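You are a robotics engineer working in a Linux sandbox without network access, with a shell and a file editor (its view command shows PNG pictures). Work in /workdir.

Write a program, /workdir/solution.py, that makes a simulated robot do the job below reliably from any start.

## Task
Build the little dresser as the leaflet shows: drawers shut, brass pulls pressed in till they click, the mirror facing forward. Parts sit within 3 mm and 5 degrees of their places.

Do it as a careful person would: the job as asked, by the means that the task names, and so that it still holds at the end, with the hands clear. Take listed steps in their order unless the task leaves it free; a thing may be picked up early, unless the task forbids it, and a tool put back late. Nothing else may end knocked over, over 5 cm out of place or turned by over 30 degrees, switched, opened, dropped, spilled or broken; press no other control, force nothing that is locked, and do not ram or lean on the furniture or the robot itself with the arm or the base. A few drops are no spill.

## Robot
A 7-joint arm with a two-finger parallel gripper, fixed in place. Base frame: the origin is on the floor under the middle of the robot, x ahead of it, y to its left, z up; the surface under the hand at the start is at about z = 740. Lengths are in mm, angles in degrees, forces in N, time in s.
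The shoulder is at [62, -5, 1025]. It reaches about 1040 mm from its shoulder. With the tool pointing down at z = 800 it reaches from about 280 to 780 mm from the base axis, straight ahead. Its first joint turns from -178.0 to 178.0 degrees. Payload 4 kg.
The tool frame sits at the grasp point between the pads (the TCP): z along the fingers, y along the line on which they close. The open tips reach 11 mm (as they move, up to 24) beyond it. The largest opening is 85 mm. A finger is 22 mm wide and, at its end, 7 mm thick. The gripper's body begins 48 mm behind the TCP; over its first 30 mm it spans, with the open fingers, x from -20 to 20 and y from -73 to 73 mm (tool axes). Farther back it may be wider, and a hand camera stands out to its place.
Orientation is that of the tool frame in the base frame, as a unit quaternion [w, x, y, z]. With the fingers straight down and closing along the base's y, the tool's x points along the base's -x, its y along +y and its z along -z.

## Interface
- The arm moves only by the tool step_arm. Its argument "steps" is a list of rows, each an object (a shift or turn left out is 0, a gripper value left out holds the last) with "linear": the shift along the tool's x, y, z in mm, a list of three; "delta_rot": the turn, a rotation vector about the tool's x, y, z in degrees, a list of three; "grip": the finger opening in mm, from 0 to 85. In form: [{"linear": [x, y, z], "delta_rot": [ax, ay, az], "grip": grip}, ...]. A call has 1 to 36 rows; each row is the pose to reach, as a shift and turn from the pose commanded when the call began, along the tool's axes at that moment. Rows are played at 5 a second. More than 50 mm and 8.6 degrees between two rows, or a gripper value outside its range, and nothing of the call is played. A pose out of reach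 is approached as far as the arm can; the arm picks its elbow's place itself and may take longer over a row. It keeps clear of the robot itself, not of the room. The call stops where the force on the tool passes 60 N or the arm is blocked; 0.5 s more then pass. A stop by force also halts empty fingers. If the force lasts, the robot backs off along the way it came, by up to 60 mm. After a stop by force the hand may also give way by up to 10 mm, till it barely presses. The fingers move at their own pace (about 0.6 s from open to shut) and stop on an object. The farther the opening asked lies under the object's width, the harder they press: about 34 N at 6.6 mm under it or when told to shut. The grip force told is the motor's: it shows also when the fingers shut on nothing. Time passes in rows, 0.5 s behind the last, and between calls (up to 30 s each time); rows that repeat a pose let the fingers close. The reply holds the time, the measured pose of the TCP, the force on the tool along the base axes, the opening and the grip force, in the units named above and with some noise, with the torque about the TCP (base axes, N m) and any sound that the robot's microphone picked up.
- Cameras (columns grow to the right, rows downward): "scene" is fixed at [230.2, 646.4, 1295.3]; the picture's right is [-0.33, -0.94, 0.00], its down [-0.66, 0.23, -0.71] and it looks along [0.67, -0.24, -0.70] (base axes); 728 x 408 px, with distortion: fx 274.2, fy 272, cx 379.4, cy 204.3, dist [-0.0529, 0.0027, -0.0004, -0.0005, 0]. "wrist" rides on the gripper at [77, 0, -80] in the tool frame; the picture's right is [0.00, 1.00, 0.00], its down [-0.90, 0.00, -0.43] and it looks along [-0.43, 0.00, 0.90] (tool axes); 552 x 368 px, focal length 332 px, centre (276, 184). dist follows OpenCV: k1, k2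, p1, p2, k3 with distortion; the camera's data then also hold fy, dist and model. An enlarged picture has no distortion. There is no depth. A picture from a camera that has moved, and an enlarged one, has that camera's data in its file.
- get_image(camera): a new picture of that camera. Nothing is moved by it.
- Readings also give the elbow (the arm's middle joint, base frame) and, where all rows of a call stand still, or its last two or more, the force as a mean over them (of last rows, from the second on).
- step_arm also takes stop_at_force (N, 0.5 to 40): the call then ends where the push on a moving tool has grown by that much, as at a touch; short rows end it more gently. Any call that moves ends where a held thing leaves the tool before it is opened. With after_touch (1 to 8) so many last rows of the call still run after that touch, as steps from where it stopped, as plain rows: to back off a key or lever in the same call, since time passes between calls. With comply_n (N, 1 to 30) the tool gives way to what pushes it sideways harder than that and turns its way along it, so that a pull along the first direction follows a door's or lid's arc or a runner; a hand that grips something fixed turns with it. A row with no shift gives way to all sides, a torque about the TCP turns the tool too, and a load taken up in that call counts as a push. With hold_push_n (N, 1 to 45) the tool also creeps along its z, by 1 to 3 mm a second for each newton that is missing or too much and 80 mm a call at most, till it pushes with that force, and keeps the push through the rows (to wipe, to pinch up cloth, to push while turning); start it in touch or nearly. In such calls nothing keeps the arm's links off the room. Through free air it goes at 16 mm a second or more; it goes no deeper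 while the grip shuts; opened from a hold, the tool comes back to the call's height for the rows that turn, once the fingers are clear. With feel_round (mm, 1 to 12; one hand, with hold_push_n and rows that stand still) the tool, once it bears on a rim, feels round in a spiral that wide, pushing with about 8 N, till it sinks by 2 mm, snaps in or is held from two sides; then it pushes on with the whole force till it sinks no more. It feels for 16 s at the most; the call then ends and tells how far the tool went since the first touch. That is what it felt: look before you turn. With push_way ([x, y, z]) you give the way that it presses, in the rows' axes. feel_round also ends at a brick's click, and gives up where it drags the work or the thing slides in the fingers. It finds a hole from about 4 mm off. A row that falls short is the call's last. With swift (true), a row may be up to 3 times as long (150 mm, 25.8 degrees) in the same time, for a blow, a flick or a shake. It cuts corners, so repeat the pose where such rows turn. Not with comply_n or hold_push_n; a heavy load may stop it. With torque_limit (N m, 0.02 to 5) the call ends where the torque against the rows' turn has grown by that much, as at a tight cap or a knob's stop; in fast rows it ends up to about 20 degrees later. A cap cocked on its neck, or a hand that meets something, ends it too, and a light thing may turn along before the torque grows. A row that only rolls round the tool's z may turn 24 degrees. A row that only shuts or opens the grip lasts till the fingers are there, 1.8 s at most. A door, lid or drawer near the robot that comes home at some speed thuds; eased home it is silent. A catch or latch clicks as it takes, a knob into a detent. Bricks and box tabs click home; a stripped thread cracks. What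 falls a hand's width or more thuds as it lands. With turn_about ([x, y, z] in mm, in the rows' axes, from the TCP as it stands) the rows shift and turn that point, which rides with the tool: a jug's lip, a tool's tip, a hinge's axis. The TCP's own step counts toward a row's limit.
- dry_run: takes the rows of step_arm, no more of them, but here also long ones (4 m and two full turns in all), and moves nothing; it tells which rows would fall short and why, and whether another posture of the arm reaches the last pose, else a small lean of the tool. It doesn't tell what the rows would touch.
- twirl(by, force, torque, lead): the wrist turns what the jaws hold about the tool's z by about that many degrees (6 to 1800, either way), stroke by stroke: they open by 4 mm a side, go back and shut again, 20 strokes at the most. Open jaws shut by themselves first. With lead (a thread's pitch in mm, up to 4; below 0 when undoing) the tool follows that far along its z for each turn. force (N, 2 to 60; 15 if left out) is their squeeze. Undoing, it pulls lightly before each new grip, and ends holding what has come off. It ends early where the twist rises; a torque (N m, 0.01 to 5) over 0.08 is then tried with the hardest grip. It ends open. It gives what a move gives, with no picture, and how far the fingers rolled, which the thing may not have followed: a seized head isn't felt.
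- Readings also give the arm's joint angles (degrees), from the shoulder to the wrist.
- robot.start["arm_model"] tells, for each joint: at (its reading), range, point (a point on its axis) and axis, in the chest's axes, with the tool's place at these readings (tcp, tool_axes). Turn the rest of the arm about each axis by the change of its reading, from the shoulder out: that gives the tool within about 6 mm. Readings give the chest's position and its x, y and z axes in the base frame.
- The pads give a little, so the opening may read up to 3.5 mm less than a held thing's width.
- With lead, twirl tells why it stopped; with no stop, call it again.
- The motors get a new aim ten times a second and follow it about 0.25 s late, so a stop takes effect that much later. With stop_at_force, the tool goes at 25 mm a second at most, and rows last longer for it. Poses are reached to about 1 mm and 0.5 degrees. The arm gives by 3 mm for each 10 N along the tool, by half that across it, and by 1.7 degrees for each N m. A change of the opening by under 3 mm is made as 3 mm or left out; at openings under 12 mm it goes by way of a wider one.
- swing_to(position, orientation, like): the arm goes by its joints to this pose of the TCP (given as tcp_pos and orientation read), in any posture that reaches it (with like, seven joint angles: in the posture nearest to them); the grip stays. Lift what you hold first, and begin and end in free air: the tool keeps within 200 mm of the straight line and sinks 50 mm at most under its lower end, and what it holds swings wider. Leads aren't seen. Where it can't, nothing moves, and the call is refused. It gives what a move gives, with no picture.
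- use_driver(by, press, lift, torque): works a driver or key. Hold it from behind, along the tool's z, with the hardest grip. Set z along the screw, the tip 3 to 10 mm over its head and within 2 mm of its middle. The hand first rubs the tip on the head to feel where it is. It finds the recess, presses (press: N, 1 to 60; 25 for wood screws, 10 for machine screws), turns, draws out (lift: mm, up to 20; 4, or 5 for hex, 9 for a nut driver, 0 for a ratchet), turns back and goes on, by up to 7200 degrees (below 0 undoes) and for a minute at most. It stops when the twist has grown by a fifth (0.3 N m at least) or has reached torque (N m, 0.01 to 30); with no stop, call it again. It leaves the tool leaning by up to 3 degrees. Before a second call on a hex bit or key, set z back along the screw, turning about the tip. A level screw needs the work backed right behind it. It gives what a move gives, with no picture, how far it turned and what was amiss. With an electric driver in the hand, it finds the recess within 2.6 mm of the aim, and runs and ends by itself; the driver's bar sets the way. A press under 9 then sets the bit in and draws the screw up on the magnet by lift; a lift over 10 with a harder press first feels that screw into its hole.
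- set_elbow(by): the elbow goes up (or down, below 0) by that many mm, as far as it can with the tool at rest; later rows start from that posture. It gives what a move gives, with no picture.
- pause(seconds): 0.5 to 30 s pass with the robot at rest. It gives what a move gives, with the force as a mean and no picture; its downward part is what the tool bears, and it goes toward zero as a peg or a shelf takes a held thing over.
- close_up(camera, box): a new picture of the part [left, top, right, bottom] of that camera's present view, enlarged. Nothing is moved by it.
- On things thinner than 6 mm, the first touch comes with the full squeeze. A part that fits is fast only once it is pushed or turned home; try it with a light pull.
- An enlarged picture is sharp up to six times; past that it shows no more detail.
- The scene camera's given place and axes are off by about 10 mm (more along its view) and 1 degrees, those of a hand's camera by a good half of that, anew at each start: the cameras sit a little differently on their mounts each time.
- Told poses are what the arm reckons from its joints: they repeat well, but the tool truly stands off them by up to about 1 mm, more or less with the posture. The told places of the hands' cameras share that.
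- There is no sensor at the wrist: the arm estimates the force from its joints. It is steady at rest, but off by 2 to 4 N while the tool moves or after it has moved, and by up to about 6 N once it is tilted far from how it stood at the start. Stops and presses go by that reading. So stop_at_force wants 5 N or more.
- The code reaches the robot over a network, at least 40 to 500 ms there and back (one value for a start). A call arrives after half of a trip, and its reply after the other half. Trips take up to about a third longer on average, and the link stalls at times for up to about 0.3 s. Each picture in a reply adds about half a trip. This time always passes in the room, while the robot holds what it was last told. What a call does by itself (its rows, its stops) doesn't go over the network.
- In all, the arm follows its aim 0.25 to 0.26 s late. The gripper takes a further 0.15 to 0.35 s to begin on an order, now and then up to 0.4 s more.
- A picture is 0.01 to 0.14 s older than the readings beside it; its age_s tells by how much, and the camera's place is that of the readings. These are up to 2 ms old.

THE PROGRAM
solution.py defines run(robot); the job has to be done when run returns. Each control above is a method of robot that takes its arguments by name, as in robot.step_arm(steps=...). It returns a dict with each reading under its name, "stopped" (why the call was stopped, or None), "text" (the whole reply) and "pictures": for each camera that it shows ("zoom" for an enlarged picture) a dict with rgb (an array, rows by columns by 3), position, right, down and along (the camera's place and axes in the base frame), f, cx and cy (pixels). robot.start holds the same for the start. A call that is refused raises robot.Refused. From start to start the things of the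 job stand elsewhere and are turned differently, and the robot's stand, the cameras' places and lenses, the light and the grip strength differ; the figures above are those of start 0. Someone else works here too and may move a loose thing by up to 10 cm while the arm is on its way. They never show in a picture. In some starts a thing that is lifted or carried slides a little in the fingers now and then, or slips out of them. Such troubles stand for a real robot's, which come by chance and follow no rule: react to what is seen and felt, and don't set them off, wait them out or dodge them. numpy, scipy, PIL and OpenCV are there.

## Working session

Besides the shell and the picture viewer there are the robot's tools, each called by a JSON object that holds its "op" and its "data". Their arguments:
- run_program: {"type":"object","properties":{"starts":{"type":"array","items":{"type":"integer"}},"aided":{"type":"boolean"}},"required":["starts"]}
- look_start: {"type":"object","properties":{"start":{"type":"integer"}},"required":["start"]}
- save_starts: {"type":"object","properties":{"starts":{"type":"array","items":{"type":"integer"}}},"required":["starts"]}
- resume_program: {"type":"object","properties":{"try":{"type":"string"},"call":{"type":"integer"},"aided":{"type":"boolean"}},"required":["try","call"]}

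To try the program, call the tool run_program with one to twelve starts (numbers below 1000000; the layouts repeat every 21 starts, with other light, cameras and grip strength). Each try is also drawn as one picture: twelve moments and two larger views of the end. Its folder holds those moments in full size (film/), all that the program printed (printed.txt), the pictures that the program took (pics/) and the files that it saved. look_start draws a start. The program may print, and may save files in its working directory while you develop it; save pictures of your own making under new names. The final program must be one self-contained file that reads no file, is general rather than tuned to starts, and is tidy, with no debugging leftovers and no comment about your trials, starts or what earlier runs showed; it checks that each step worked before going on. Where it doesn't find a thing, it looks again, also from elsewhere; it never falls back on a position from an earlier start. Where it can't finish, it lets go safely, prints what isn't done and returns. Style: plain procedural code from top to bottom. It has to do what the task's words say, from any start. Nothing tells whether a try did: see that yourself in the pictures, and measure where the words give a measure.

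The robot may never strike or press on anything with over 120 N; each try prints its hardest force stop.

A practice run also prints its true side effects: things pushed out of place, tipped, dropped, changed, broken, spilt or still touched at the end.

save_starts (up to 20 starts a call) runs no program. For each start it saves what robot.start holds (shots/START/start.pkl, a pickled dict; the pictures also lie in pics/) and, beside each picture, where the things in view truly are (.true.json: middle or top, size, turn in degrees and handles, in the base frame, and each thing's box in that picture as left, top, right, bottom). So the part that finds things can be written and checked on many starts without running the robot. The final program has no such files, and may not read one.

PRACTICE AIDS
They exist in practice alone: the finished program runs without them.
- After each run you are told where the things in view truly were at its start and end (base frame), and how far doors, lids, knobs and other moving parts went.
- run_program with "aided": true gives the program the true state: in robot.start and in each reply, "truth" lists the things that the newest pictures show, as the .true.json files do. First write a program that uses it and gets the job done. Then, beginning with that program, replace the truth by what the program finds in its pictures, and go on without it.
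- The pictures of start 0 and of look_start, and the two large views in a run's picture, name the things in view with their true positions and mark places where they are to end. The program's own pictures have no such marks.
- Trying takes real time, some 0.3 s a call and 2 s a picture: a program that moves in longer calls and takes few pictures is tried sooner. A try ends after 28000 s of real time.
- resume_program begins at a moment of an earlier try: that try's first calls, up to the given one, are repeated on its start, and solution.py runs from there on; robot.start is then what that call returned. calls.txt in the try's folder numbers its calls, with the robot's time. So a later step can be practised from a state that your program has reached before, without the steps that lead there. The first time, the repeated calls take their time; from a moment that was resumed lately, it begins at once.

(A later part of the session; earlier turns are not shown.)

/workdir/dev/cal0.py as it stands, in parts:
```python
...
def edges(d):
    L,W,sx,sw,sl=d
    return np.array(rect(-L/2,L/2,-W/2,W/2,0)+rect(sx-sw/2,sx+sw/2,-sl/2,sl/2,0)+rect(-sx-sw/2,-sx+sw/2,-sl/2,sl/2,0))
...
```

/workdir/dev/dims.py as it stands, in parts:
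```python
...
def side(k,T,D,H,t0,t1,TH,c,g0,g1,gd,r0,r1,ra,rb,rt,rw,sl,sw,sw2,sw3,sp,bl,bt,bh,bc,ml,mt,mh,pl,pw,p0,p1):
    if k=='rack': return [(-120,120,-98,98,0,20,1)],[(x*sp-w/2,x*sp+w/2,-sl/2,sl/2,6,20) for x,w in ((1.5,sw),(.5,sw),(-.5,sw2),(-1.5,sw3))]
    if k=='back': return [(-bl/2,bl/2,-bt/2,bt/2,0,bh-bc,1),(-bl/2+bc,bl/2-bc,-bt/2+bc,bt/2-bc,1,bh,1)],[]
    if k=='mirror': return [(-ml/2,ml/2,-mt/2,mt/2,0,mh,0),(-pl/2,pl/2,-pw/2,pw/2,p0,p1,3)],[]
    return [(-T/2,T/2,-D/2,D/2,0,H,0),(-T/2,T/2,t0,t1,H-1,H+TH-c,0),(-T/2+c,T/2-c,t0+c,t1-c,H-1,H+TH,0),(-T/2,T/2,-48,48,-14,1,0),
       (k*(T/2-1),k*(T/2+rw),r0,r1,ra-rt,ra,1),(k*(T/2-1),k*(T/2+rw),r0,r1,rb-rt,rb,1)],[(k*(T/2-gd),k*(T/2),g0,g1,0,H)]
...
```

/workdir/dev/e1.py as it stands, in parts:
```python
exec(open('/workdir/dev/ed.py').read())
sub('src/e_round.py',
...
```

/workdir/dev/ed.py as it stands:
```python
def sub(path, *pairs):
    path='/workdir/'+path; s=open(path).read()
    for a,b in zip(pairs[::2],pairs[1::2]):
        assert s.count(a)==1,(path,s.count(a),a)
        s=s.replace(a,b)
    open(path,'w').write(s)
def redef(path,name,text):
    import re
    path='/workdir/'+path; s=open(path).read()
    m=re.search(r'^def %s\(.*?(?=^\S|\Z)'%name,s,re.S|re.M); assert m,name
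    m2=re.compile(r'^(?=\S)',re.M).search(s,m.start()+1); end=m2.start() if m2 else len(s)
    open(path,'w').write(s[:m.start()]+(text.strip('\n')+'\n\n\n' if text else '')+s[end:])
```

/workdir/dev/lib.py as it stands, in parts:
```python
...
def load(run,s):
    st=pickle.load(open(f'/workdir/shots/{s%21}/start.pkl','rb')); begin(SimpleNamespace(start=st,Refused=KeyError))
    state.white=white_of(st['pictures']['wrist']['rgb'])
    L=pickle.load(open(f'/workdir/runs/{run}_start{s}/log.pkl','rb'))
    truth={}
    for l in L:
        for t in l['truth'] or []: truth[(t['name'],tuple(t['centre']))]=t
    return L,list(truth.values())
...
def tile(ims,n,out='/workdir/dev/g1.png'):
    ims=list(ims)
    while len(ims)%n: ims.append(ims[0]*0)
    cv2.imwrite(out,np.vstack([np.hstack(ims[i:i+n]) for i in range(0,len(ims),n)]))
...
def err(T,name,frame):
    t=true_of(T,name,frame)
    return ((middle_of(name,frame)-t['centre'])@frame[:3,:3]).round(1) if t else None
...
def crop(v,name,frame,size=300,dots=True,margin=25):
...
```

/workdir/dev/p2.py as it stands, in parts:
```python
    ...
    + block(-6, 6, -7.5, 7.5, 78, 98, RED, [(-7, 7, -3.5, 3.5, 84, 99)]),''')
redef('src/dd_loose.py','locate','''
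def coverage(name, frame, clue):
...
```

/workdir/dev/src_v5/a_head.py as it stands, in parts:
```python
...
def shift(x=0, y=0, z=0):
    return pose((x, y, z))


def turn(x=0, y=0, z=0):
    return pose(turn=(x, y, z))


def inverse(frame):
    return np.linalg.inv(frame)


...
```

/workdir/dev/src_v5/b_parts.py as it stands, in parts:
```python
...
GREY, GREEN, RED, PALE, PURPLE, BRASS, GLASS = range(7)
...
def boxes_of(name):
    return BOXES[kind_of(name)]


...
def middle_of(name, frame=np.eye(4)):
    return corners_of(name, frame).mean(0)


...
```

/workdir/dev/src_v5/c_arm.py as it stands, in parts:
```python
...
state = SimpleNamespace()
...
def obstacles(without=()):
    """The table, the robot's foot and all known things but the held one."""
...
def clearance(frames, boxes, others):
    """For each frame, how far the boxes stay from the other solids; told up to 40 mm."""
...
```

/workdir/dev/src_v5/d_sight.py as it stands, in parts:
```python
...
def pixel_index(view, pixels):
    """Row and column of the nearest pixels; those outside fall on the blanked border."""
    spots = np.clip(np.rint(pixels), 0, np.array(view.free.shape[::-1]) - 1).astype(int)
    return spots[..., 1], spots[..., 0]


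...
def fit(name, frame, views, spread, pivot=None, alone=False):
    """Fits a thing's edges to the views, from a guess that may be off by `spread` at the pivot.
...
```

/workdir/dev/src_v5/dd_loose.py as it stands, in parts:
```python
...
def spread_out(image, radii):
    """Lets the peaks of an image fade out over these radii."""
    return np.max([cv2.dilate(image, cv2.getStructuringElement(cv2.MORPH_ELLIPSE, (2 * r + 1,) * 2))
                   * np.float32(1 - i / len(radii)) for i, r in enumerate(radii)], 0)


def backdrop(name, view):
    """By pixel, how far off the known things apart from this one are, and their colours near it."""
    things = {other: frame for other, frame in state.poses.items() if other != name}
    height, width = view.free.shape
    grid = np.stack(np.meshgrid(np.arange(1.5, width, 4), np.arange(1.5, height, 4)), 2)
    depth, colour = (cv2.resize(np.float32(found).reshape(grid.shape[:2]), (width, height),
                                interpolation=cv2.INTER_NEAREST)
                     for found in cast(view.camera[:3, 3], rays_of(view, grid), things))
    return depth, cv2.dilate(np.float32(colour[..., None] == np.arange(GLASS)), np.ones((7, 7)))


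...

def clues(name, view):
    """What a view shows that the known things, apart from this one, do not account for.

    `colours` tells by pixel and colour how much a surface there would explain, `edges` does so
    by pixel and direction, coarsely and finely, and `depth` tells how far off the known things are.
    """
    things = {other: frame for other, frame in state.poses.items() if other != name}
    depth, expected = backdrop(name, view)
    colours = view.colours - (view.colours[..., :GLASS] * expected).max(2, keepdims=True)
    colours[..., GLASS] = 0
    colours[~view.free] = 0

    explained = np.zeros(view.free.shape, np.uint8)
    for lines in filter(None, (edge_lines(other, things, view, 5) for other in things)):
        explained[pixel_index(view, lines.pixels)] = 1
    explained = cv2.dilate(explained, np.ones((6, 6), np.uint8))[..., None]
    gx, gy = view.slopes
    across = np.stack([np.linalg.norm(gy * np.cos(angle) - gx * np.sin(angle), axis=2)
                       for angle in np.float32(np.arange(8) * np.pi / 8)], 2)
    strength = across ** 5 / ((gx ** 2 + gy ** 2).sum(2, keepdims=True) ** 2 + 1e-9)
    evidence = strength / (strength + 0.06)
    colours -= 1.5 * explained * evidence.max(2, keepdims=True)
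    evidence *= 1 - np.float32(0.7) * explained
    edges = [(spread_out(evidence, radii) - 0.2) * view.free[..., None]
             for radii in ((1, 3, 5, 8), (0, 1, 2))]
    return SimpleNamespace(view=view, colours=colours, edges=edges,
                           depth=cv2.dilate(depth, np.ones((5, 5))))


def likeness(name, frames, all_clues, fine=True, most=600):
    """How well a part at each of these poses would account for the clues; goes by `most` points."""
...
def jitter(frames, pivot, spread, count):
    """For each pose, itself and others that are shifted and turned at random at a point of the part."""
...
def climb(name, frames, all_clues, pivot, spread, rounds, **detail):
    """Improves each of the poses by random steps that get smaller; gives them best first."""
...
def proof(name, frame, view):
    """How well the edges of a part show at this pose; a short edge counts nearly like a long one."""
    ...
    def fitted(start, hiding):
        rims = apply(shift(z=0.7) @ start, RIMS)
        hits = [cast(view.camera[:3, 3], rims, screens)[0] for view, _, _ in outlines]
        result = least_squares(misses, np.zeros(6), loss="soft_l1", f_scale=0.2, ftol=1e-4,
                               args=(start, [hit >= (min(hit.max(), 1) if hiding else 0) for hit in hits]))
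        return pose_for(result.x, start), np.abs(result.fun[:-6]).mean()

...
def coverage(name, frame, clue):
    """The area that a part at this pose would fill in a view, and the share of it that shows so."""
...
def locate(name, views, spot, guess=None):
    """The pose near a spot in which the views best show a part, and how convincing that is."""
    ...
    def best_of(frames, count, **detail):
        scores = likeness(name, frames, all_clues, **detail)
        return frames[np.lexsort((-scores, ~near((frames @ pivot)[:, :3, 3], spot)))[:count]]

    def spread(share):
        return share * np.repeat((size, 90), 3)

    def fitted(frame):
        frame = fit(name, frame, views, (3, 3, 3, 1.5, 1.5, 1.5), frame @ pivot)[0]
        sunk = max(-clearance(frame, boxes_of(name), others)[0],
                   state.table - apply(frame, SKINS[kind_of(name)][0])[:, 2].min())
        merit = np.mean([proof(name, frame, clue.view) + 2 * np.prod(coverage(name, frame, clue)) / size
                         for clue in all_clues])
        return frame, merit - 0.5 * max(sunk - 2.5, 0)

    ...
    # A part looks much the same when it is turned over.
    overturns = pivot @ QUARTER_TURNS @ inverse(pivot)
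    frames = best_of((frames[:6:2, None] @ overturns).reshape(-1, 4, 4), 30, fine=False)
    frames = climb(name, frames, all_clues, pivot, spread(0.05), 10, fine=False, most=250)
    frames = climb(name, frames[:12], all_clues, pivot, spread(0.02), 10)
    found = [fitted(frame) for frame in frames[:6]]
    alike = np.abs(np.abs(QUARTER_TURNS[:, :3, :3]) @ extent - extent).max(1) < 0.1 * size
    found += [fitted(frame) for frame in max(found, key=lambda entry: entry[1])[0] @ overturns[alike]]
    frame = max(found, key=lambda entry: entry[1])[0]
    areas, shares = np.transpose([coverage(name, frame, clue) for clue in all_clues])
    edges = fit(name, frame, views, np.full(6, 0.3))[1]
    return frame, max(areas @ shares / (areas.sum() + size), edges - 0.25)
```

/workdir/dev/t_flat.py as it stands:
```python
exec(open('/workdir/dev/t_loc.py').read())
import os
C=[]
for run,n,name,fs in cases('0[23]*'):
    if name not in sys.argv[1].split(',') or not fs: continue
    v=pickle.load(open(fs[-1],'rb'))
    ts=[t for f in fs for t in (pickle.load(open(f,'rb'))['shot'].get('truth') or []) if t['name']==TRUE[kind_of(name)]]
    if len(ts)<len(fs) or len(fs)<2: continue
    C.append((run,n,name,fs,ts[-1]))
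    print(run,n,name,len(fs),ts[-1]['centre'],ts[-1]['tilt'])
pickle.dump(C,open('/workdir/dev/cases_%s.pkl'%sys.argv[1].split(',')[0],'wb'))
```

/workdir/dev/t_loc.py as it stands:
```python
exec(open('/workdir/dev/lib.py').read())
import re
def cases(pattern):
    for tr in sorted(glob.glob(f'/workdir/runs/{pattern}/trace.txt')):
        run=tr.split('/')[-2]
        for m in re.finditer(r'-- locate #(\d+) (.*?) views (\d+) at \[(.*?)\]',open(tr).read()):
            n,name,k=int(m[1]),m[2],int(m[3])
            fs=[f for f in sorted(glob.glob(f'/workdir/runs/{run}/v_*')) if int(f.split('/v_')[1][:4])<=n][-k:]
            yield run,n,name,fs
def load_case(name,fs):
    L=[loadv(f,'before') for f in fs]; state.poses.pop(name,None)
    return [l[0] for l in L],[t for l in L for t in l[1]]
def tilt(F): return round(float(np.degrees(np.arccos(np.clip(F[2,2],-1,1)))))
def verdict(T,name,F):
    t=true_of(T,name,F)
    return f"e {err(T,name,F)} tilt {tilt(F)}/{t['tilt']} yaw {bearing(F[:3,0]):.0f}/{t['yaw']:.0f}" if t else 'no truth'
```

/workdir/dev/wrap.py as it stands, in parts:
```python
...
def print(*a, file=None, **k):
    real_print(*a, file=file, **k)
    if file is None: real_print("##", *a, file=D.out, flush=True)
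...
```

```bash
cd /workdir; export OMP_NUM_THREADS=1; cat > dev/t_flat2.py <<'EOF'
exec(open('/workdir/dev/t_loc.py').read())
C=pickle.load(open('/workdir/dev/cases_back.pkl','rb'))
PICK={'023_start2':(31,45),'027_start124':(156,176),'029_start105':(224,319,339,391,410),'029_start106':(124,144),'029_start107':(139,158),'029_start108':(134,154,271,291),'029_start110':(123,137,247,261),'029_start112':(198,212,270,287),'031_start129':(194,203,271,359,421,675),'033_start129':(85,104,184,203)}
C=[c for c in C if c[1] in PICK.get(c[0],())]
half=int(sys.argv[1])
if len(sys.argv)>2: exec(open(sys.argv[2]).read())
for run,n,name,fs,t in C[half::2]:
    views,T=load_case(name,fs); state.held=None; state.random=np.random.default_rng(1)
    t0=time.time(); F,share=locate(name,views,np.array(t['centre'])+(30,-30,60))
    e=err(T,name,F)
    ok=np.linalg.norm(e)<5 and abs(abs(np.sin(np.radians(t['tilt'])))-abs(F[2,1]))<0.08
    print('ok ' if ok else 'BAD',run,n,len(views),verdict(T,name,F),f'share {share:.2f} {time.time()-t0:.0f}s',flush=True)
EOF
cat > dev/run2.sh <<'EOF'
export OMP_NUM_THREADS=1
python3 "$1" 0 $2 > dev/o0.txt 2>&1 & python3 "$1" 1 $2 > dev/o1.txt 2>&1; wait; cat dev/o0.txt dev/o1.txt | sort -k2,2 -k3,3n; cat dev/o0.txt dev/o1.txt | grep -c "^ok"
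EOF
time sh dev/run2.sh dev/t_flat2.py
```

```text
ok  023_start2 31 3 e [ 1.  -0.3 -0.2] tilt 86/92 yaw -150/30 share 0.80 8s
ok  023_start2 45 4 e [1.  1.4 0. ] tilt 89/92 yaw -150/30 share 0.86 12s
ok  027_start124 176 4 e [-0.2 -1.2 -0.3] tilt 90/90 yaw -122/58 share 0.66 10s
ok  029_start105 224 4 e [-0.4  0.8  1.2] tilt 90/90 yaw -8/-8 share 0.64 10s
ok  029_start105 319 3 e [-0.4  1.4 -1.1] tilt 92/90 yaw -15/-15 share 0.65 7s
ok  029_start105 339 4 e [ 1.   0.8 -1.2] tilt 91/90 yaw 165/-15 share 0.66 10s
ok  029_start105 391 3 e [ 0.2 -0.3 -1.5] tilt 26/27 yaw -9/171 share 0.71 6s
ok  029_start105 410 4 e [ 0.2  0.2 -2.8] tilt 27/27 yaw -9/171 share 0.64 10s
ok  029_start106 144 4 e [ 0.1 -0.5  3.2] tilt 172/9 yaw 167/-13 share 0.60 10s
ok  029_start108 134 3 e [-0.2  3.6 -2.7] tilt 90/90 yaw -138/43 share 0.61 6s
ok  029_start108 154 4 e [0.1 3.7 2.9] tilt 90/90 yaw 42/43 share 0.57 10s
ok  029_start108 271 3 e [0.2 1.7 2.1] tilt 91/90 yaw 45/46 share 0.65 7s
ok  029_start108 291 4 e [-0.6 -4.1  2.5] tilt 90/90 yaw -135/46 share 0.55 10s
ok  029_start110 137 4 e [ 0.6  1.5 -0.5] tilt 89/90 yaw -1/-1 share 0.64 10s
ok  029_start110 247 3 e [-0.5 -0.3  0.1] tilt 89/90 yaw 180/0 share 0.68 6s
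ok  029_start110 261 4 e [-0.1  1.   0.6] tilt 91/90 yaw 180/0 share 0.65 10s
ok  029_start112 198 3 e [1.5 0.  0.2] tilt 145/38 yaw -173/7 share 0.61 7s
ok  029_start112 212 3 e [ 1.4 -0.9  0.8] tilt 144/38 yaw -173/7 share 0.64 6s
ok  029_start112 270 3 e [-1.7  1.1  0.6] tilt 154/27 yaw 8/8 share 0.70 6s
ok  029_start112 287 4 e [-0.9 -2.2 -0.2] tilt 24/27 yaw 8/8 share 0.62 11s
ok  031_start129 203 2 e [-1.5 -0.5 -1.8] tilt 27/27 yaw -136/44 share 0.72 4s
ok  033_start129 184 3 e [-0.9 -2.5 -1.5] tilt 89/90 yaw -138/42 share 0.72 6s
BAD 027_start124 156 3 e [ -4.4 -26.4  -0.9] tilt 92/90 yaw -123/58 share 0.69 7s
BAD 029_start106 124 3 e [-4.6  6.3 -2.5] tilt 3/9 yaw 167/-13 share 0.52 6s
BAD 029_start107 139 3 e [-31.   20.  -23.7] tilt 104/90 yaw -48/41 share 0.47 6s
BAD 029_start107 158 4 e [   2.4 -144.7  -42.5] tilt 91/90 yaw -39/41 share 0.38 10s
BAD 029_start110 123 3 e [ -2.3 -59.7 -38.6] tilt 24/90 yaw 180/-1 share 0.58 6s
BAD 031_start129 194 3 e [-28.9  10.3   4.9] tilt 111/27 yaw 7/44 share 0.23 6s
BAD 031_start129 271 2 e [  4.8 -54.9  -5.3] tilt 3/27 yaw -168/41 share 0.19 3s
BAD 031_start129 359 3 e [-17.8  60.6  -6.6] tilt 16/27 yaw 6/41 share 0.13 6s
BAD 031_start129 421 3 e [-74.7 162.1   9. ] tilt 90/27 yaw -50/41 share 0.48 6s
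BAD 031_start129 675 3 e [   3.5 -160.7   77.2] tilt 169/27 yaw 49/41 share 0.27 6s
BAD 033_start129 85 3 e [-123.4 -254.3 -163.9] tilt 80/90 yaw 67/42 share 0.29 6s
BAD 033_start129 104 4 e [ -61.2 -162.9   -9. ] tilt 21/90 yaw -125/42 share 0.42 9s
BAD 033_start129 203 4 e [ 35.5 163.2  21.1] tilt 87/90 yaw 113/42 share 0.57 9s
22
real	2m35.829s
user	4m27.129s
sys	0m1.762s
```

```bash
cd /workdir; export OMP_NUM_THREADS=1; cat > dev/e_.py <<'EOF'
exec(open('/workdir/dev/ed.py').read())
sub('src/dd_loose.py',
'''    """By pixel, how far off the known things apart from this one are, and their colours near it."""
''','''    """By pixel, how far off the known things apart from this one are, and their colours near it.

    The mirror's glass may show any colour.
    """
''',
'''    return depth, cv2.dilate(np.float32(colour[..., None] == np.arange(GLASS)), np.ones((7, 7)))
''','''    colour = colour[..., None]
    return depth, cv2.dilate(np.float32((colour == np.arange(GLASS)) | (colour == GLASS)), np.ones((7, 7)))
''',
'''    evidence *= 1 - np.float32(0.7) * explained
''','''    evidence *= 1 - np.float32(0.7) * np.maximum(explained, expected.min(2, keepdims=True))
''')
EOF
python3 dev/e_.py; cat > dev/t_flat3.py <<'EOF'
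exec(open('/workdir/dev/t_loc.py').read())
C=pickle.load(open('/workdir/dev/cases_back.pkl','rb'))
if len(sys.argv)>1: exec(open(sys.argv[1]).read())
ims=[]
for key in (('033_start129',104),('031_start129',359),('029_start107',158),('029_start110',123)):
    run,n,name,fs,t=[c for c in C if c[:2]==key][0]
    views,T=load_case(name,fs); state.held=None
    v=views[1]; c=clues(name,v)
    ims.append(np.uint8(255*(v.rgb[:,:,::-1]/255)**.8))
    ims.append(cv2.applyColorMap(np.uint8(np.clip(c.colours[...,PALE]*127+128,0,255)),cv2.COLORMAP_JET))
    ims.append(cv2.applyColorMap(np.uint8(np.clip(c.edges[1].max(2)*255+51,0,255)),cv2.COLORMAP_JET))
tile(ims,3)
EOF
python3 dev/t_flat3.py
```

```text
(no output)
```

View /workdir/dev/g1.png

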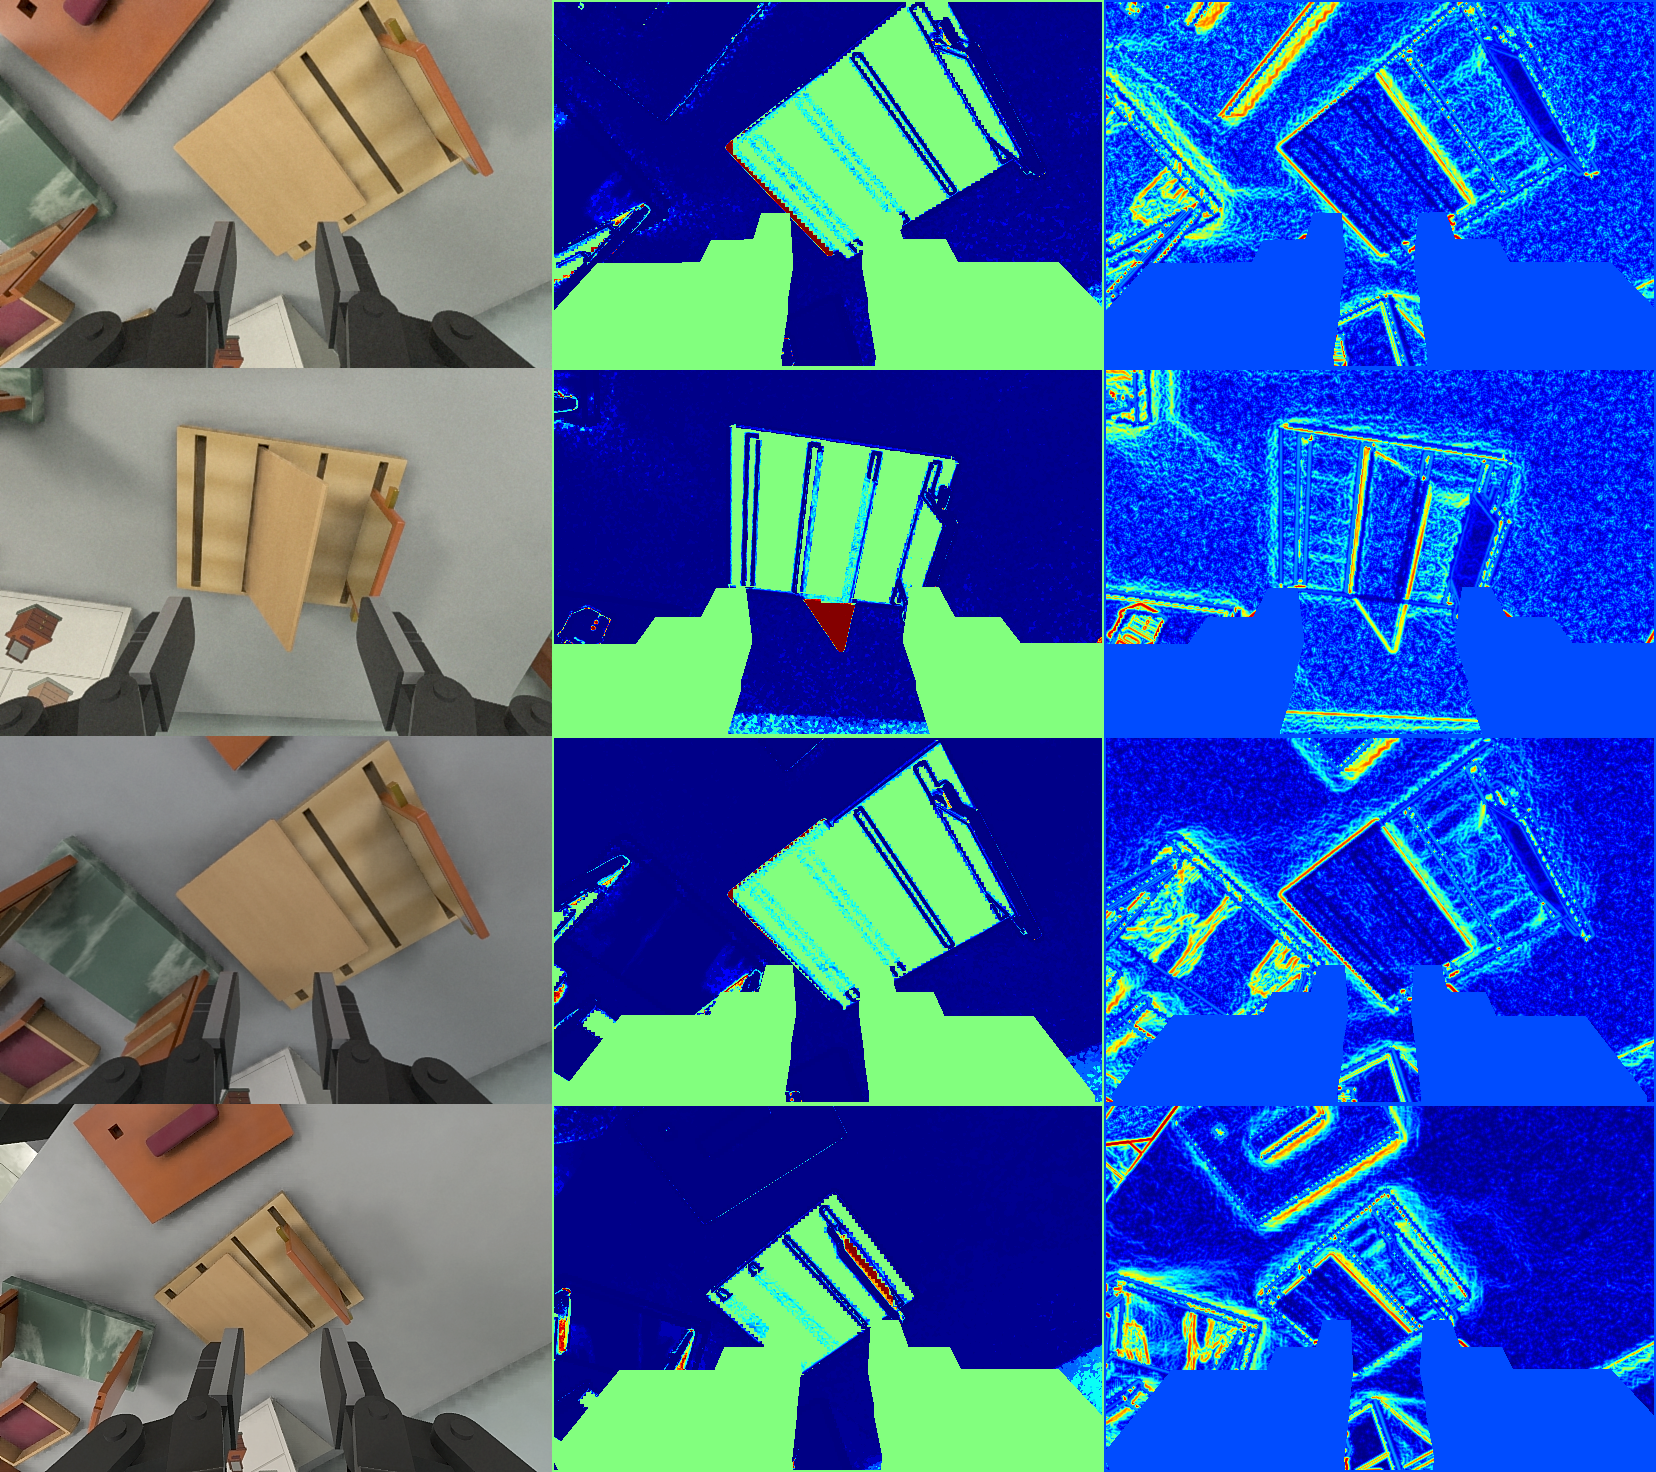

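```bash
cd /workdir; export OMP_NUM_THREADS=1; cat > dev/e_.py <<'EOF'
exec(open('/workdir/dev/ed.py').read())
redef('src/dd_loose.py','clues','''
def clues(name, view):
    """What a view shows that the known things, apart from this one, do not account for.

    `colours` tells by pixel and colour how much a surface there would explain (also by hiding a
    known edge that does not show), `edges` does so by pixel and direction, coarsely and finely,
    and `depth` tells how far off the known things are.
    """
    things = {other: frame for other, frame in state.poses.items() if other != name}
    depth, expected = backdrop(name, view)
    hidden = np.zeros(view.free.shape, np.float32)
    for lines in filter(None, (edge_lines(other, things, view, 5) for other in things)):
        hidden[pixel_index(view, lines.pixels)] = 0.03 / (lines.strength.max(1) + 0.03)
    hidden = cv2.dilate(hidden, np.ones((6, 6)))[..., None]
    colours = view.colours - (view.colours[..., :GLASS] * expected).max(2, keepdims=True)
    colours += 3 * hidden - 1.5 * (hidden > 0)
    colours[..., GLASS] = 0
    colours[~view.free] = 0

    gx, gy = view.slopes
    across = np.stack([np.linalg.norm(gy * np.cos(angle) - gx * np.sin(angle), axis=2)
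                       for angle in np.float32(np.arange(8) * np.pi / 8)], 2)
    strength = across ** 5 / ((gx ** 2 + gy ** 2).sum(2, keepdims=True) ** 2 + 1e-9)
    explained = (hidden > 0) | expected.all(2, keepdims=True)
    evidence = strength / (strength + 0.06) * (1 - np.float32(0.7) * explained)
    edges = [(spread_out(evidence, radii) - 0.2) * view.free[..., None]
             for radii in ((1, 3, 5, 8), (0, 1, 2))]
    return SimpleNamespace(view=view, colours=colours, edges=edges,
                           depth=cv2.dilate(depth, np.ones((5, 5))))
''')
EOF
python3 dev/e_.py; python3 dev/t_flat3.py; sh dev/run2.sh dev/t_flat2.py
```

```text
ok  023_start2 31 3 e [-1.  -0.  -0.2] tilt 87/92 yaw 30/30 share 0.93 7s
ok  023_start2 45 4 e [1.  1.3 0.2] tilt 89/92 yaw -150/30 share 0.98 11s
ok  027_start124 156 3 e [-0.1  0.3 -0.4] tilt 91/90 yaw 58/58 share 0.60 7s
ok  027_start124 176 4 e [-0.2 -1.2 -0.3] tilt 90/90 yaw -122/58 share 0.66 9s
ok  029_start105 224 4 e [ 0.4 -1.   1.2] tilt 90/90 yaw 172/-8 share 0.65 9s
ok  029_start105 319 3 e [ 0.4 -1.4 -1.3] tilt 91/90 yaw 165/-15 share 0.63 7s
ok  029_start105 339 4 e [-1.   0.8  1.3] tilt 89/90 yaw -15/-15 share 0.66 11s
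ok  029_start105 391 3 e [-0.2  0.3 -1.5] tilt 26/27 yaw 171/171 share 0.70 6s
ok  029_start105 410 4 e [ 0.2  0.2 -2.8] tilt 27/27 yaw -9/171 share 0.64 10s
ok  029_start106 144 4 e [ 0.1 -0.6  3.2] tilt 172/9 yaw 167/-13 share 0.60 10s
ok  029_start107 139 3 e [ 0.9  1.9 -0.3] tilt 90/90 yaw 41/41 share 0.72 6s
ok  029_start107 158 4 e [ 1.1 -2.5 -0.2] tilt 90/90 yaw 41/41 share 0.71 11s
ok  029_start108 134 3 e [ 0.3 -3.7 -2.6] tilt 90/90 yaw 42/43 share 0.61 6s
ok  029_start108 154 4 e [ 0.   3.2 -2.9] tilt 90/90 yaw -137/43 share 0.59 9s
ok  029_start108 271 3 e [-0.3  0.5 -1.6] tilt 88/90 yaw -135/46 share 0.62 6s
ok  029_start108 291 4 e [-0.6 -4.2  2.5] tilt 90/90 yaw -135/46 share 0.55 9s
ok  029_start110 123 3 e [-0.9 -0.1 -0.2] tilt 90/90 yaw 179/-1 share 0.60 6s
ok  029_start110 137 4 e [ 0.6  1.5 -0.5] tilt 89/90 yaw -1/-1 share 0.64 10s
ok  029_start110 247 3 e [0.5 0.3 0.2] tilt 89/90 yaw -0/0 share 0.66 6s
ok  029_start110 261 4 e [ 0.1 -1.6  0.3] tilt 90/90 yaw -0/0 share 0.64 10s
ok  029_start112 212 3 e [-1.3 -0.8 -0.8] tilt 36/38 yaw 7/7 share 0.64 7s
ok  029_start112 270 3 e [-1.7  0.8  0.6] tilt 154/27 yaw 8/8 share 0.70 6s
ok  029_start112 287 4 e [-0.9  2.3  0.2] tilt 156/27 yaw 8/8 share 0.62 10s
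ok  031_start129 359 3 e [-1.2  1.4  1.8] tilt 154/27 yaw -139/41 share 0.69 7s
ok  033_start129 85 3 e [-0.4 -1.1 -0.7] tilt 92/90 yaw -138/42 share 0.60 7s
ok  033_start129 104 4 e [ 0.5  0.1 -0.8] tilt 91/90 yaw 42/42 share 0.69 10s
ok  033_start129 184 3 e [-0.9 -2.5 -1.5] tilt 89/90 yaw -138/42 share 0.72 6s
ok  033_start129 203 4 e [-0.6  0.4  0.8] tilt 90/90 yaw -138/42 share 0.68 11s
BAD 029_start106 124 3 e [-4.6  6.3 -2.5] tilt 3/9 yaw 167/-13 share 0.52 6s
BAD 029_start112 198 3 e [ 1.9 -2.4 -0.4] tilt 32/38 yaw -173/7 share 0.56 6s
BAD 031_start129 194 3 e [-1.4  7.9  0.4] tilt 161/27 yaw -136/44 share 0.51 6s
BAD 031_start129 203 2 e [ 2.3 21.3 -5.8] tilt 7/27 yaw 44/44 share 0.45 4s
BAD 031_start129 271 2 e [1.3 5.  4.9] tilt 19/27 yaw 41/41 share 0.29 4s
BAD 031_start129 421 3 e [ 4.3 12.2 -5.5] tilt 17/27 yaw 41/41 share 0.44 6s
BAD 031_start129 675 3 e [-0.9 -8.8 -1.5] tilt 19/27 yaw -139/41 share 0.53 6s
28
```

View /workdir/dev/g1.png

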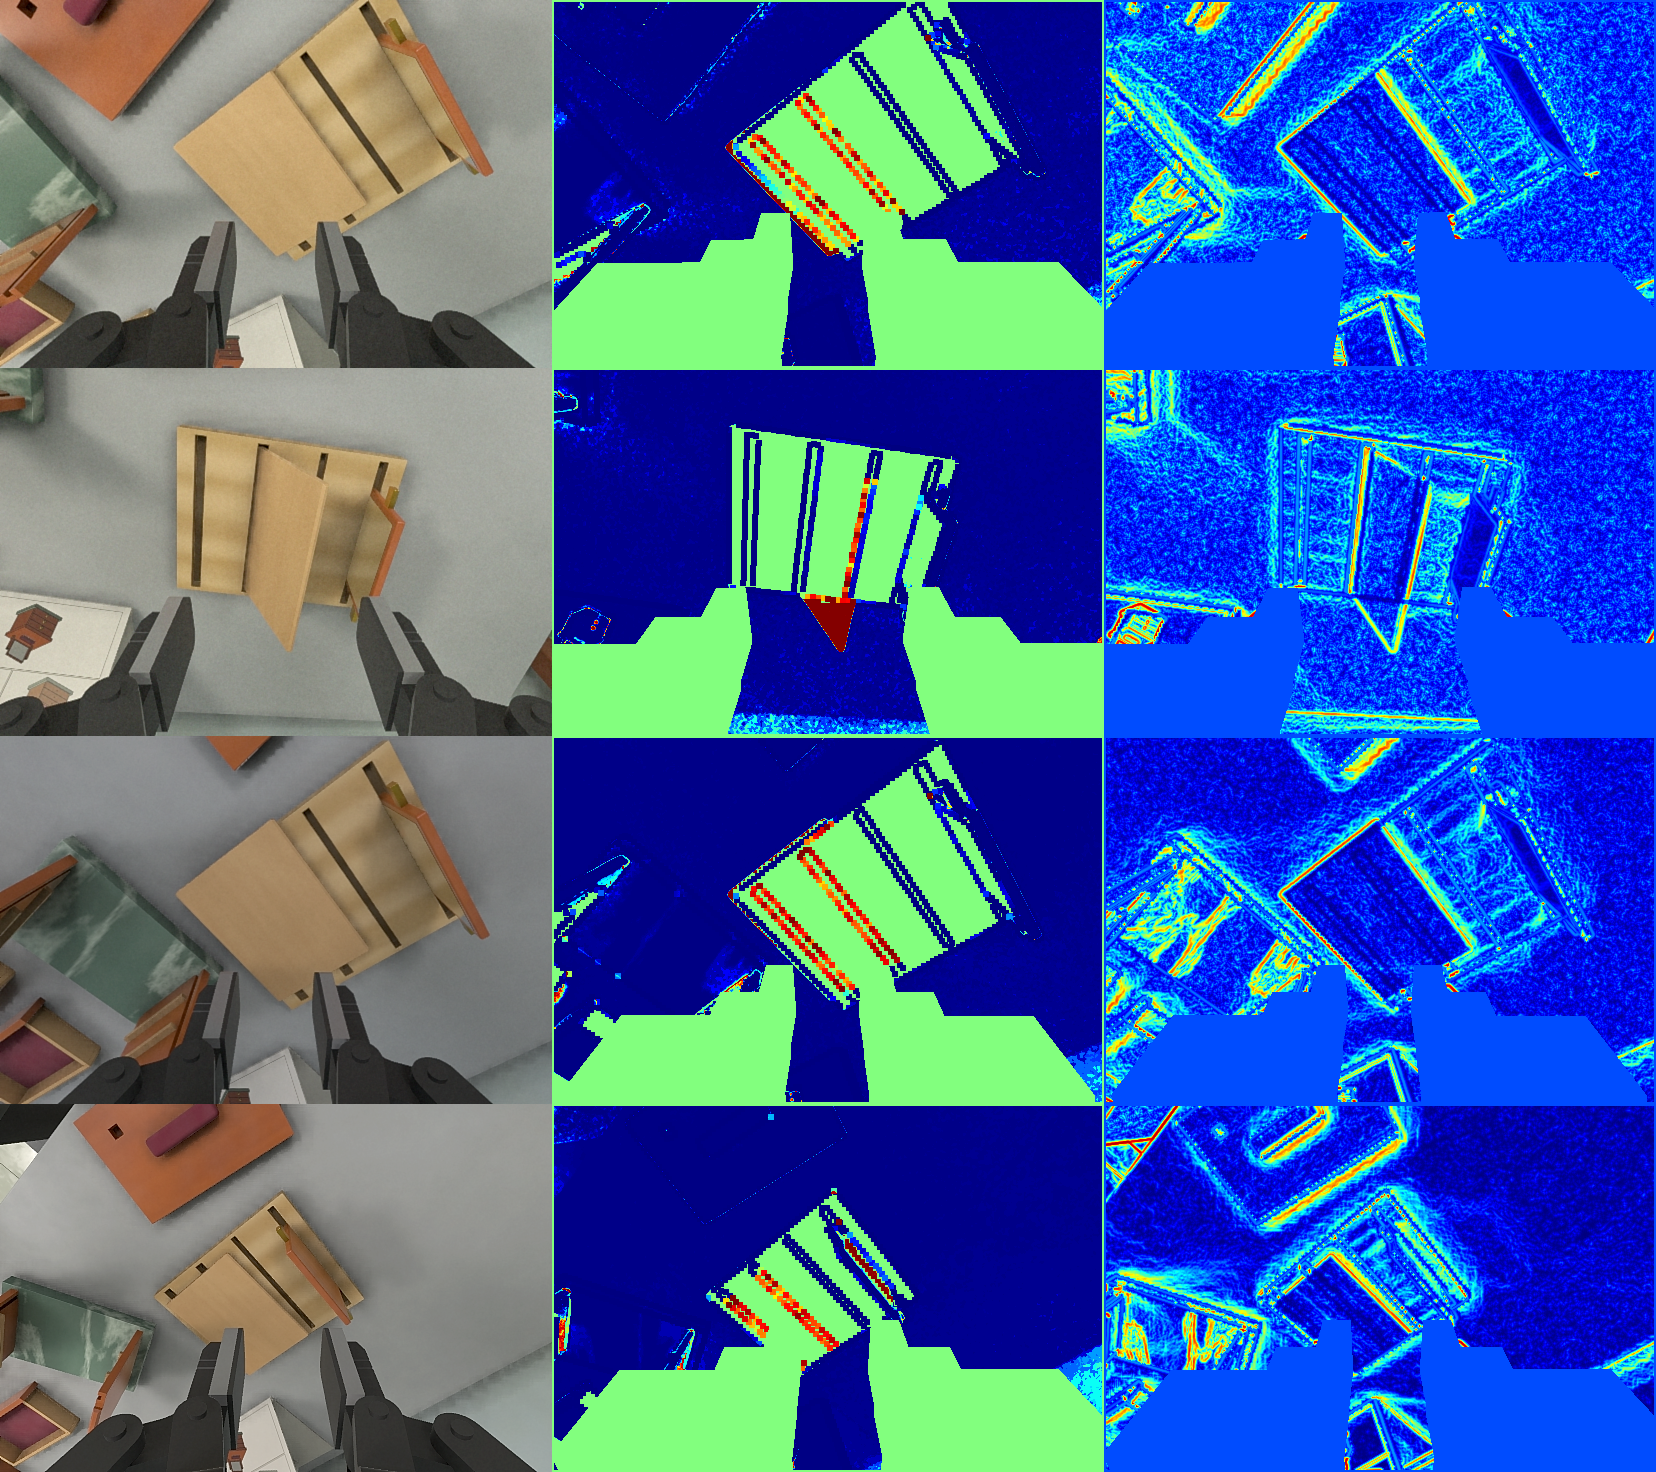

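```bash
cd /workdir; export OMP_NUM_THREADS=1; python3 dev/t_flat.py "left side,right side,mirror,top,drawer 1,drawer 2,drawer 3,post 1,post 2" > dev/o.txt; wc -l dev/o.txt; cat > dev/t_flat4.py <<'EOF'
exec(open('/workdir/dev/t_loc.py').read())
C=pickle.load(open('/workdir/dev/cases_left side.pkl','rb'))
seen={}; D=[]
for c in C:
    k=(c[0],c[2],tuple(c[4]['centre'])); seen[k]=seen.get(k,0)+1
    if seen[k]==2 and c[0]>'024' and c[4]['centre'][2]>730: D.append(c)
D=D[::max(1,len(D)//36)]
half=int(sys.argv[1])
if len(sys.argv)>2: exec(open(sys.argv[2]).read())
for run,n,name,fs,t in D[half::2]:
    views,T=load_case(name,fs); state.held=None; state.random=np.random.default_rng(1)
    t0=time.time(); F,share=locate(name,views,np.array(t['centre'])+(30,-30,60))
    e=err(T,name,F)
    ok=np.linalg.norm(e)<5
    print('ok ' if ok else 'BAD',run,n,name,len(views),verdict(T,name,F),f'share {share:.2f} {time.time()-t0:.0f}s',flush=True)
EOF
python3 - <<'EOF'
import re
s=open('/workdir/dev/src_v5/dd_loose.py').read()
open('/workdir/dev/old_clues.py','w').write(s)
EOF
time sh dev/run2.sh dev/t_flat4.py > dev/new.txt; cat dev/new.txt
```

```text
107 dev/o.txt
ok  024_start114 270 drawer 3 4 e [-0.  -0.   0.6] tilt 1/90 yaw -76/-77 share 0.93 10s
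ok  024_start114 348 top 4 e [-0.2 -0.4  0.1] tilt 0/0 yaw -89/-89 share 0.96 11s
ok  026_start117 517 post 1 3 e [-0.1  0.1 -0.7] tilt 89/89 yaw 39/39 share 0.92 6s
ok  026_start118 258 drawer 2 4 e [-0.2  0.1  0.6] tilt 1/90 yaw -25/-25 share 0.92 11s
ok  026_start118 721 mirror 3 e [ 1.7 -1.  -1.6] tilt 38/44 yaw -137/46 share 0.29 7s
ok  026_start119 201 top 4 e [ 0.3 -0.8 -0.7] tilt 0/0 yaw 39/39 share 0.94 11s
ok  026_start119 1203 post 2 4 e [-0.3 -0.1 -0.5] tilt 0/0 yaw 106/-75 share 0.55 9s
ok  027_start114 374 post 1 4 e [-0.2 -0.7 -0.1] tilt 89/89 yaw 92/-88 share 0.94 8s
ok  027_start114 449 post 1 4 e [-0.1 -0.2 -0. ] tilt 89/89 yaw -65/115 share 0.89 12s
ok  027_start121 137 left side 4 e [ 0.4 -0.3 -0.2] tilt 91/91 yaw 168/167 share 1.06 11s
ok  027_start121 185 left side 4 e [-0.3  0.1 -0.4] tilt 90/90 yaw 179/-179 share 1.04 11s
ok  027_start122 320 drawer 3 4 e [ 1.3 -0.8 -0.7] tilt 1/90 yaw -134/-134 share 0.93 12s
ok  027_start123 283 top 4 e [-0.9 -0.8 -0.2] tilt 6/6 yaw -35/-35 share 0.91 11s
ok  029_start105 72 left side 4 e [ 0.2 -0.6 -0.9] tilt 94/93 yaw 84/81 share 1.01 10s
ok  029_start105 151 left side 4 e [ 1.8  0.8 -1.7] tilt 3/4 yaw 81/81 share 0.61 10s
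ok  029_start105 494 mirror 4 e [ 0.1  0.1 -1. ] tilt 22/22 yaw 93/93 share 0.63 10s
ok  029_start106 39 right side 4 e [ 0.5 -1.8 -0.3] tilt 0/0 yaw -97/-97 share 0.58 11s
ok  029_start106 226 mirror 4 e [-0.9  1.5 -1. ] tilt 73/73 yaw 138/138 share 0.56 12s
ok  029_start107 71 left side 3 e [ 0.3  1.1 -0.3] tilt 0/0 yaw -49/-49 share 0.62 8s
ok  029_start108 46 right side 4 e [-2.4 -0.4 -1.4] tilt 0/0 yaw -57/-56 share 0.53 11s
ok  029_start109 64 left side 4 e [ 0.2  0.2 -0.3] tilt 89/89 yaw -91/-73 share 0.95 12s
ok  029_start110 39 right side 4 e [ 0.8  0.5 -0.4] tilt 7/8 yaw -92/-92 share 0.50 11s
ok  029_start111 65 left side 4 e [0.1 0.4 1.7] tilt 93/93 yaw 57/65 share 1.03 12s
ok  029_start112 40 right side 4 e [ 0.4 -0.8 -1.5] tilt 66/66 yaw -88/-88 share 0.99 11s
ok  029_start112 137 left side 4 e [ 1.1 -1.  -0.1] tilt 7/8 yaw -82/-82 share 0.53 11s
ok  029_start112 370 mirror 4 e [ 1.6  0.5 -0.3] tilt 1/1 yaw -163/-163 share 0.66 13s
ok  030_start134 538 post 2 4 e [ 1.  -0.4  0.7] tilt 89/89 yaw -96/84 share 0.90 9s
ok  030_start144 310 top 4 e [-0.1  0.9 -0.9] tilt 0/0 yaw -87/-87 share 0.91 11s
ok  031_start129 1001 drawer 1 4 e [0.3 0.5 0.5] tilt 14/89 yaw -36/-36 share 0.90 12s
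BAD 027_start120 559 mirror 3 e [ -115.5 -1206.1  -383.6] tilt 23/169 yaw 40/129 share -0.07 6s
29
real	2m38.038s
user	5m11.616s
sys	0m1.034s
```

```bash
cd /workdir; export OMP_NUM_THREADS=1; cat > dev/e_.py <<'EOF'
exec(open('/workdir/dev/ed.py').read())
sub('src/dd_loose.py',
'''    frame = max(found, key=lambda entry: entry[1])[0]
    areas''','''    # One edge may have been taken for another.
    for _ in range(2):
        trials = jitter(max(found, key=lambda entry: entry[1])[0][None], pivot, spread(0.05), 300)
        found += [fitted(frame) for frame in climb(name, best_of(trials, 30), all_clues, pivot, spread(0.02), 6)[:3]]
    frame = max(found, key=lambda entry: entry[1])[0]
    areas''')
EOF
python3 dev/e_.py; sh dev/run2.sh dev/t_flat2.py | grep -v "^ok.*\(023\|027\|029_start10[578]\|029_start110\)"
```

```text
ok  029_start106 144 4 e [ 0.1 -0.7  3.2] tilt 172/9 yaw 167/-13 share 0.60 15s
ok  029_start112 212 3 e [-1.3 -0.7 -0.8] tilt 36/38 yaw 7/7 share 0.64 9s
ok  029_start112 270 3 e [-1.7  1.2  0.6] tilt 154/27 yaw 8/8 share 0.70 8s
ok  029_start112 287 4 e [-0.9  2.3  0.2] tilt 156/27 yaw 8/8 share 0.62 16s
ok  031_start129 359 3 e [-1.2  1.4  1.6] tilt 154/27 yaw -139/41 share 0.71 10s
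ok  033_start129 85 3 e [-0.4 -1.1 -0.7] tilt 92/90 yaw -138/42 share 0.60 9s
ok  033_start129 104 4 e [ 0.5  0.1 -0.8] tilt 91/90 yaw 42/42 share 0.69 15s
ok  033_start129 184 3 e [-1.  -2.2 -1.5] tilt 90/90 yaw -138/42 share 0.72 9s
ok  033_start129 203 4 e [-0.6  0.4  0.8] tilt 90/90 yaw -138/42 share 0.68 16s
BAD 029_start106 124 3 e [-4.6  6.6 -2.5] tilt 2/9 yaw 167/-13 share 0.51 10s
BAD 029_start112 198 3 e [ 1.9 -2.4 -0.4] tilt 32/38 yaw -173/7 share 0.56 7s
BAD 031_start129 194 3 e [-1.4  7.9  0.4] tilt 161/27 yaw -136/44 share 0.51 8s
BAD 031_start129 203 2 e [ 2.3 21.4 -5.8] tilt 7/27 yaw 44/44 share 0.48 6s
BAD 031_start129 271 2 e [-0.7 -0.4 10.3] tilt 21/27 yaw 41/41 share 0.26 5s
BAD 031_start129 421 3 e [ 0.9  9.4 -1.7] tilt 18/27 yaw 41/41 share 0.49 8s
BAD 031_start129 675 3 e [-0.9 -8.8 -1.5] tilt 19/27 yaw -139/41 share 0.53 9s
28
```

```bash
cd /workdir; export OMP_NUM_THREADS=1; python3 - <<'EOF'
exec(open('/workdir/dev/ed.py').read())
sub('src/dd_loose.py','''    # One edge may have been taken for another.
    for _ in range(2):
        trials = jitter(max(found, key=lambda entry: entry[1])[0][None], pivot, spread(0.05), 300)
        found += [fitted(frame) for frame in climb(name, best_of(trials, 30), all_clues, pivot, spread(0.02), 6)[:3]]
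''','')
EOF
cat > dev/t_flat5.py <<'EOF'
exec(open('/workdir/dev/t_loc.py').read())
C=pickle.load(open('/workdir/dev/cases_back.pkl','rb'))
ims=[]
for key in (('031_start129',203),('031_start129',421),('029_start106',124)):
    run,n,name,fs,t=[c for c in C if c[:2]==key][0]
    views,T=load_case(name,fs); state.held=None; state.random=np.random.default_rng(1)
    F,share=locate(name,views,np.array(t['centre'])+(30,-30,60))
    cl=[clues(name,v) for v in views]; pivot=shift(*middle_of(name))
    Gs=[shift(*t['centre'])@turn(z=t['yaw'])@turn(x=s*t['tilt'])@inverse(pivot) for s in (1,-1)]
    G=max(Gs,key=lambda G:likeness(name,G[None],cl)[0])
    G=fit(name,G,views,(1.5,1.5,1.5,.7,.7,.7),G@pivot)[0]
    for H in (F,G):
        print(key,verdict(T,name,H),'like',likeness(name,H[None],cl).round(),'proof',np.round([proof(name,H,v) for v in views],1),'cov',np.round([2*np.prod(coverage(name,H,c))/220 for c in cl],1),'sunk',clearance(H,boxes_of(name),obstacles(without=[name,'table'])).round(1))
        ims+=[crop(v,name,H,270) for v in (views*2)[:3]]
tile(ims,6)
EOF
python3 dev/t_flat5.py
```

```text
('031_start129', 203) e [ 2.3 21.3 -5.8] tilt 7/27 yaw 44/44 like [386.] proof [2.3 2.4] cov [0.7 8.6] sunk [-24.4]
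('031_start129', 203) e [ 1.4  0.1 -1.7] tilt 27/27 yaw 44/44 like [341.] proof [4.  6.9] cov [-5.7  0.4] sunk [-2.3]
('031_start129', 421) e [ 4.3 12.2 -5.5] tilt 17/27 yaw 41/41 like [214.] proof [2.3 0.1 1.1] cov [-14.7   9.   17.4] sunk [-23.1]
('031_start129', 421) e [ 0.4 -0.  -0.9] tilt 27/27 yaw 41/41 like [-54.] proof [4.2 4.4 4.7] cov [-28.4  -7.8  -7. ] sunk [-1.7]
('029_start106', 124) e [-4.6  6.3 -2.5] tilt 3/9 yaw 167/-13 like [307.] proof [-0.3  1.7  4.9] cov [  0.    3.4 -13.7] sunk [-10.9]
('029_start106', 124) e [-0.5 -0.1 -1.8] tilt 9/9 yaw -13/-13 like [226.] proof [1.2 5.2 2.8] cov [-12.1  -4.1  -9.5] sunk [-1.1]
```

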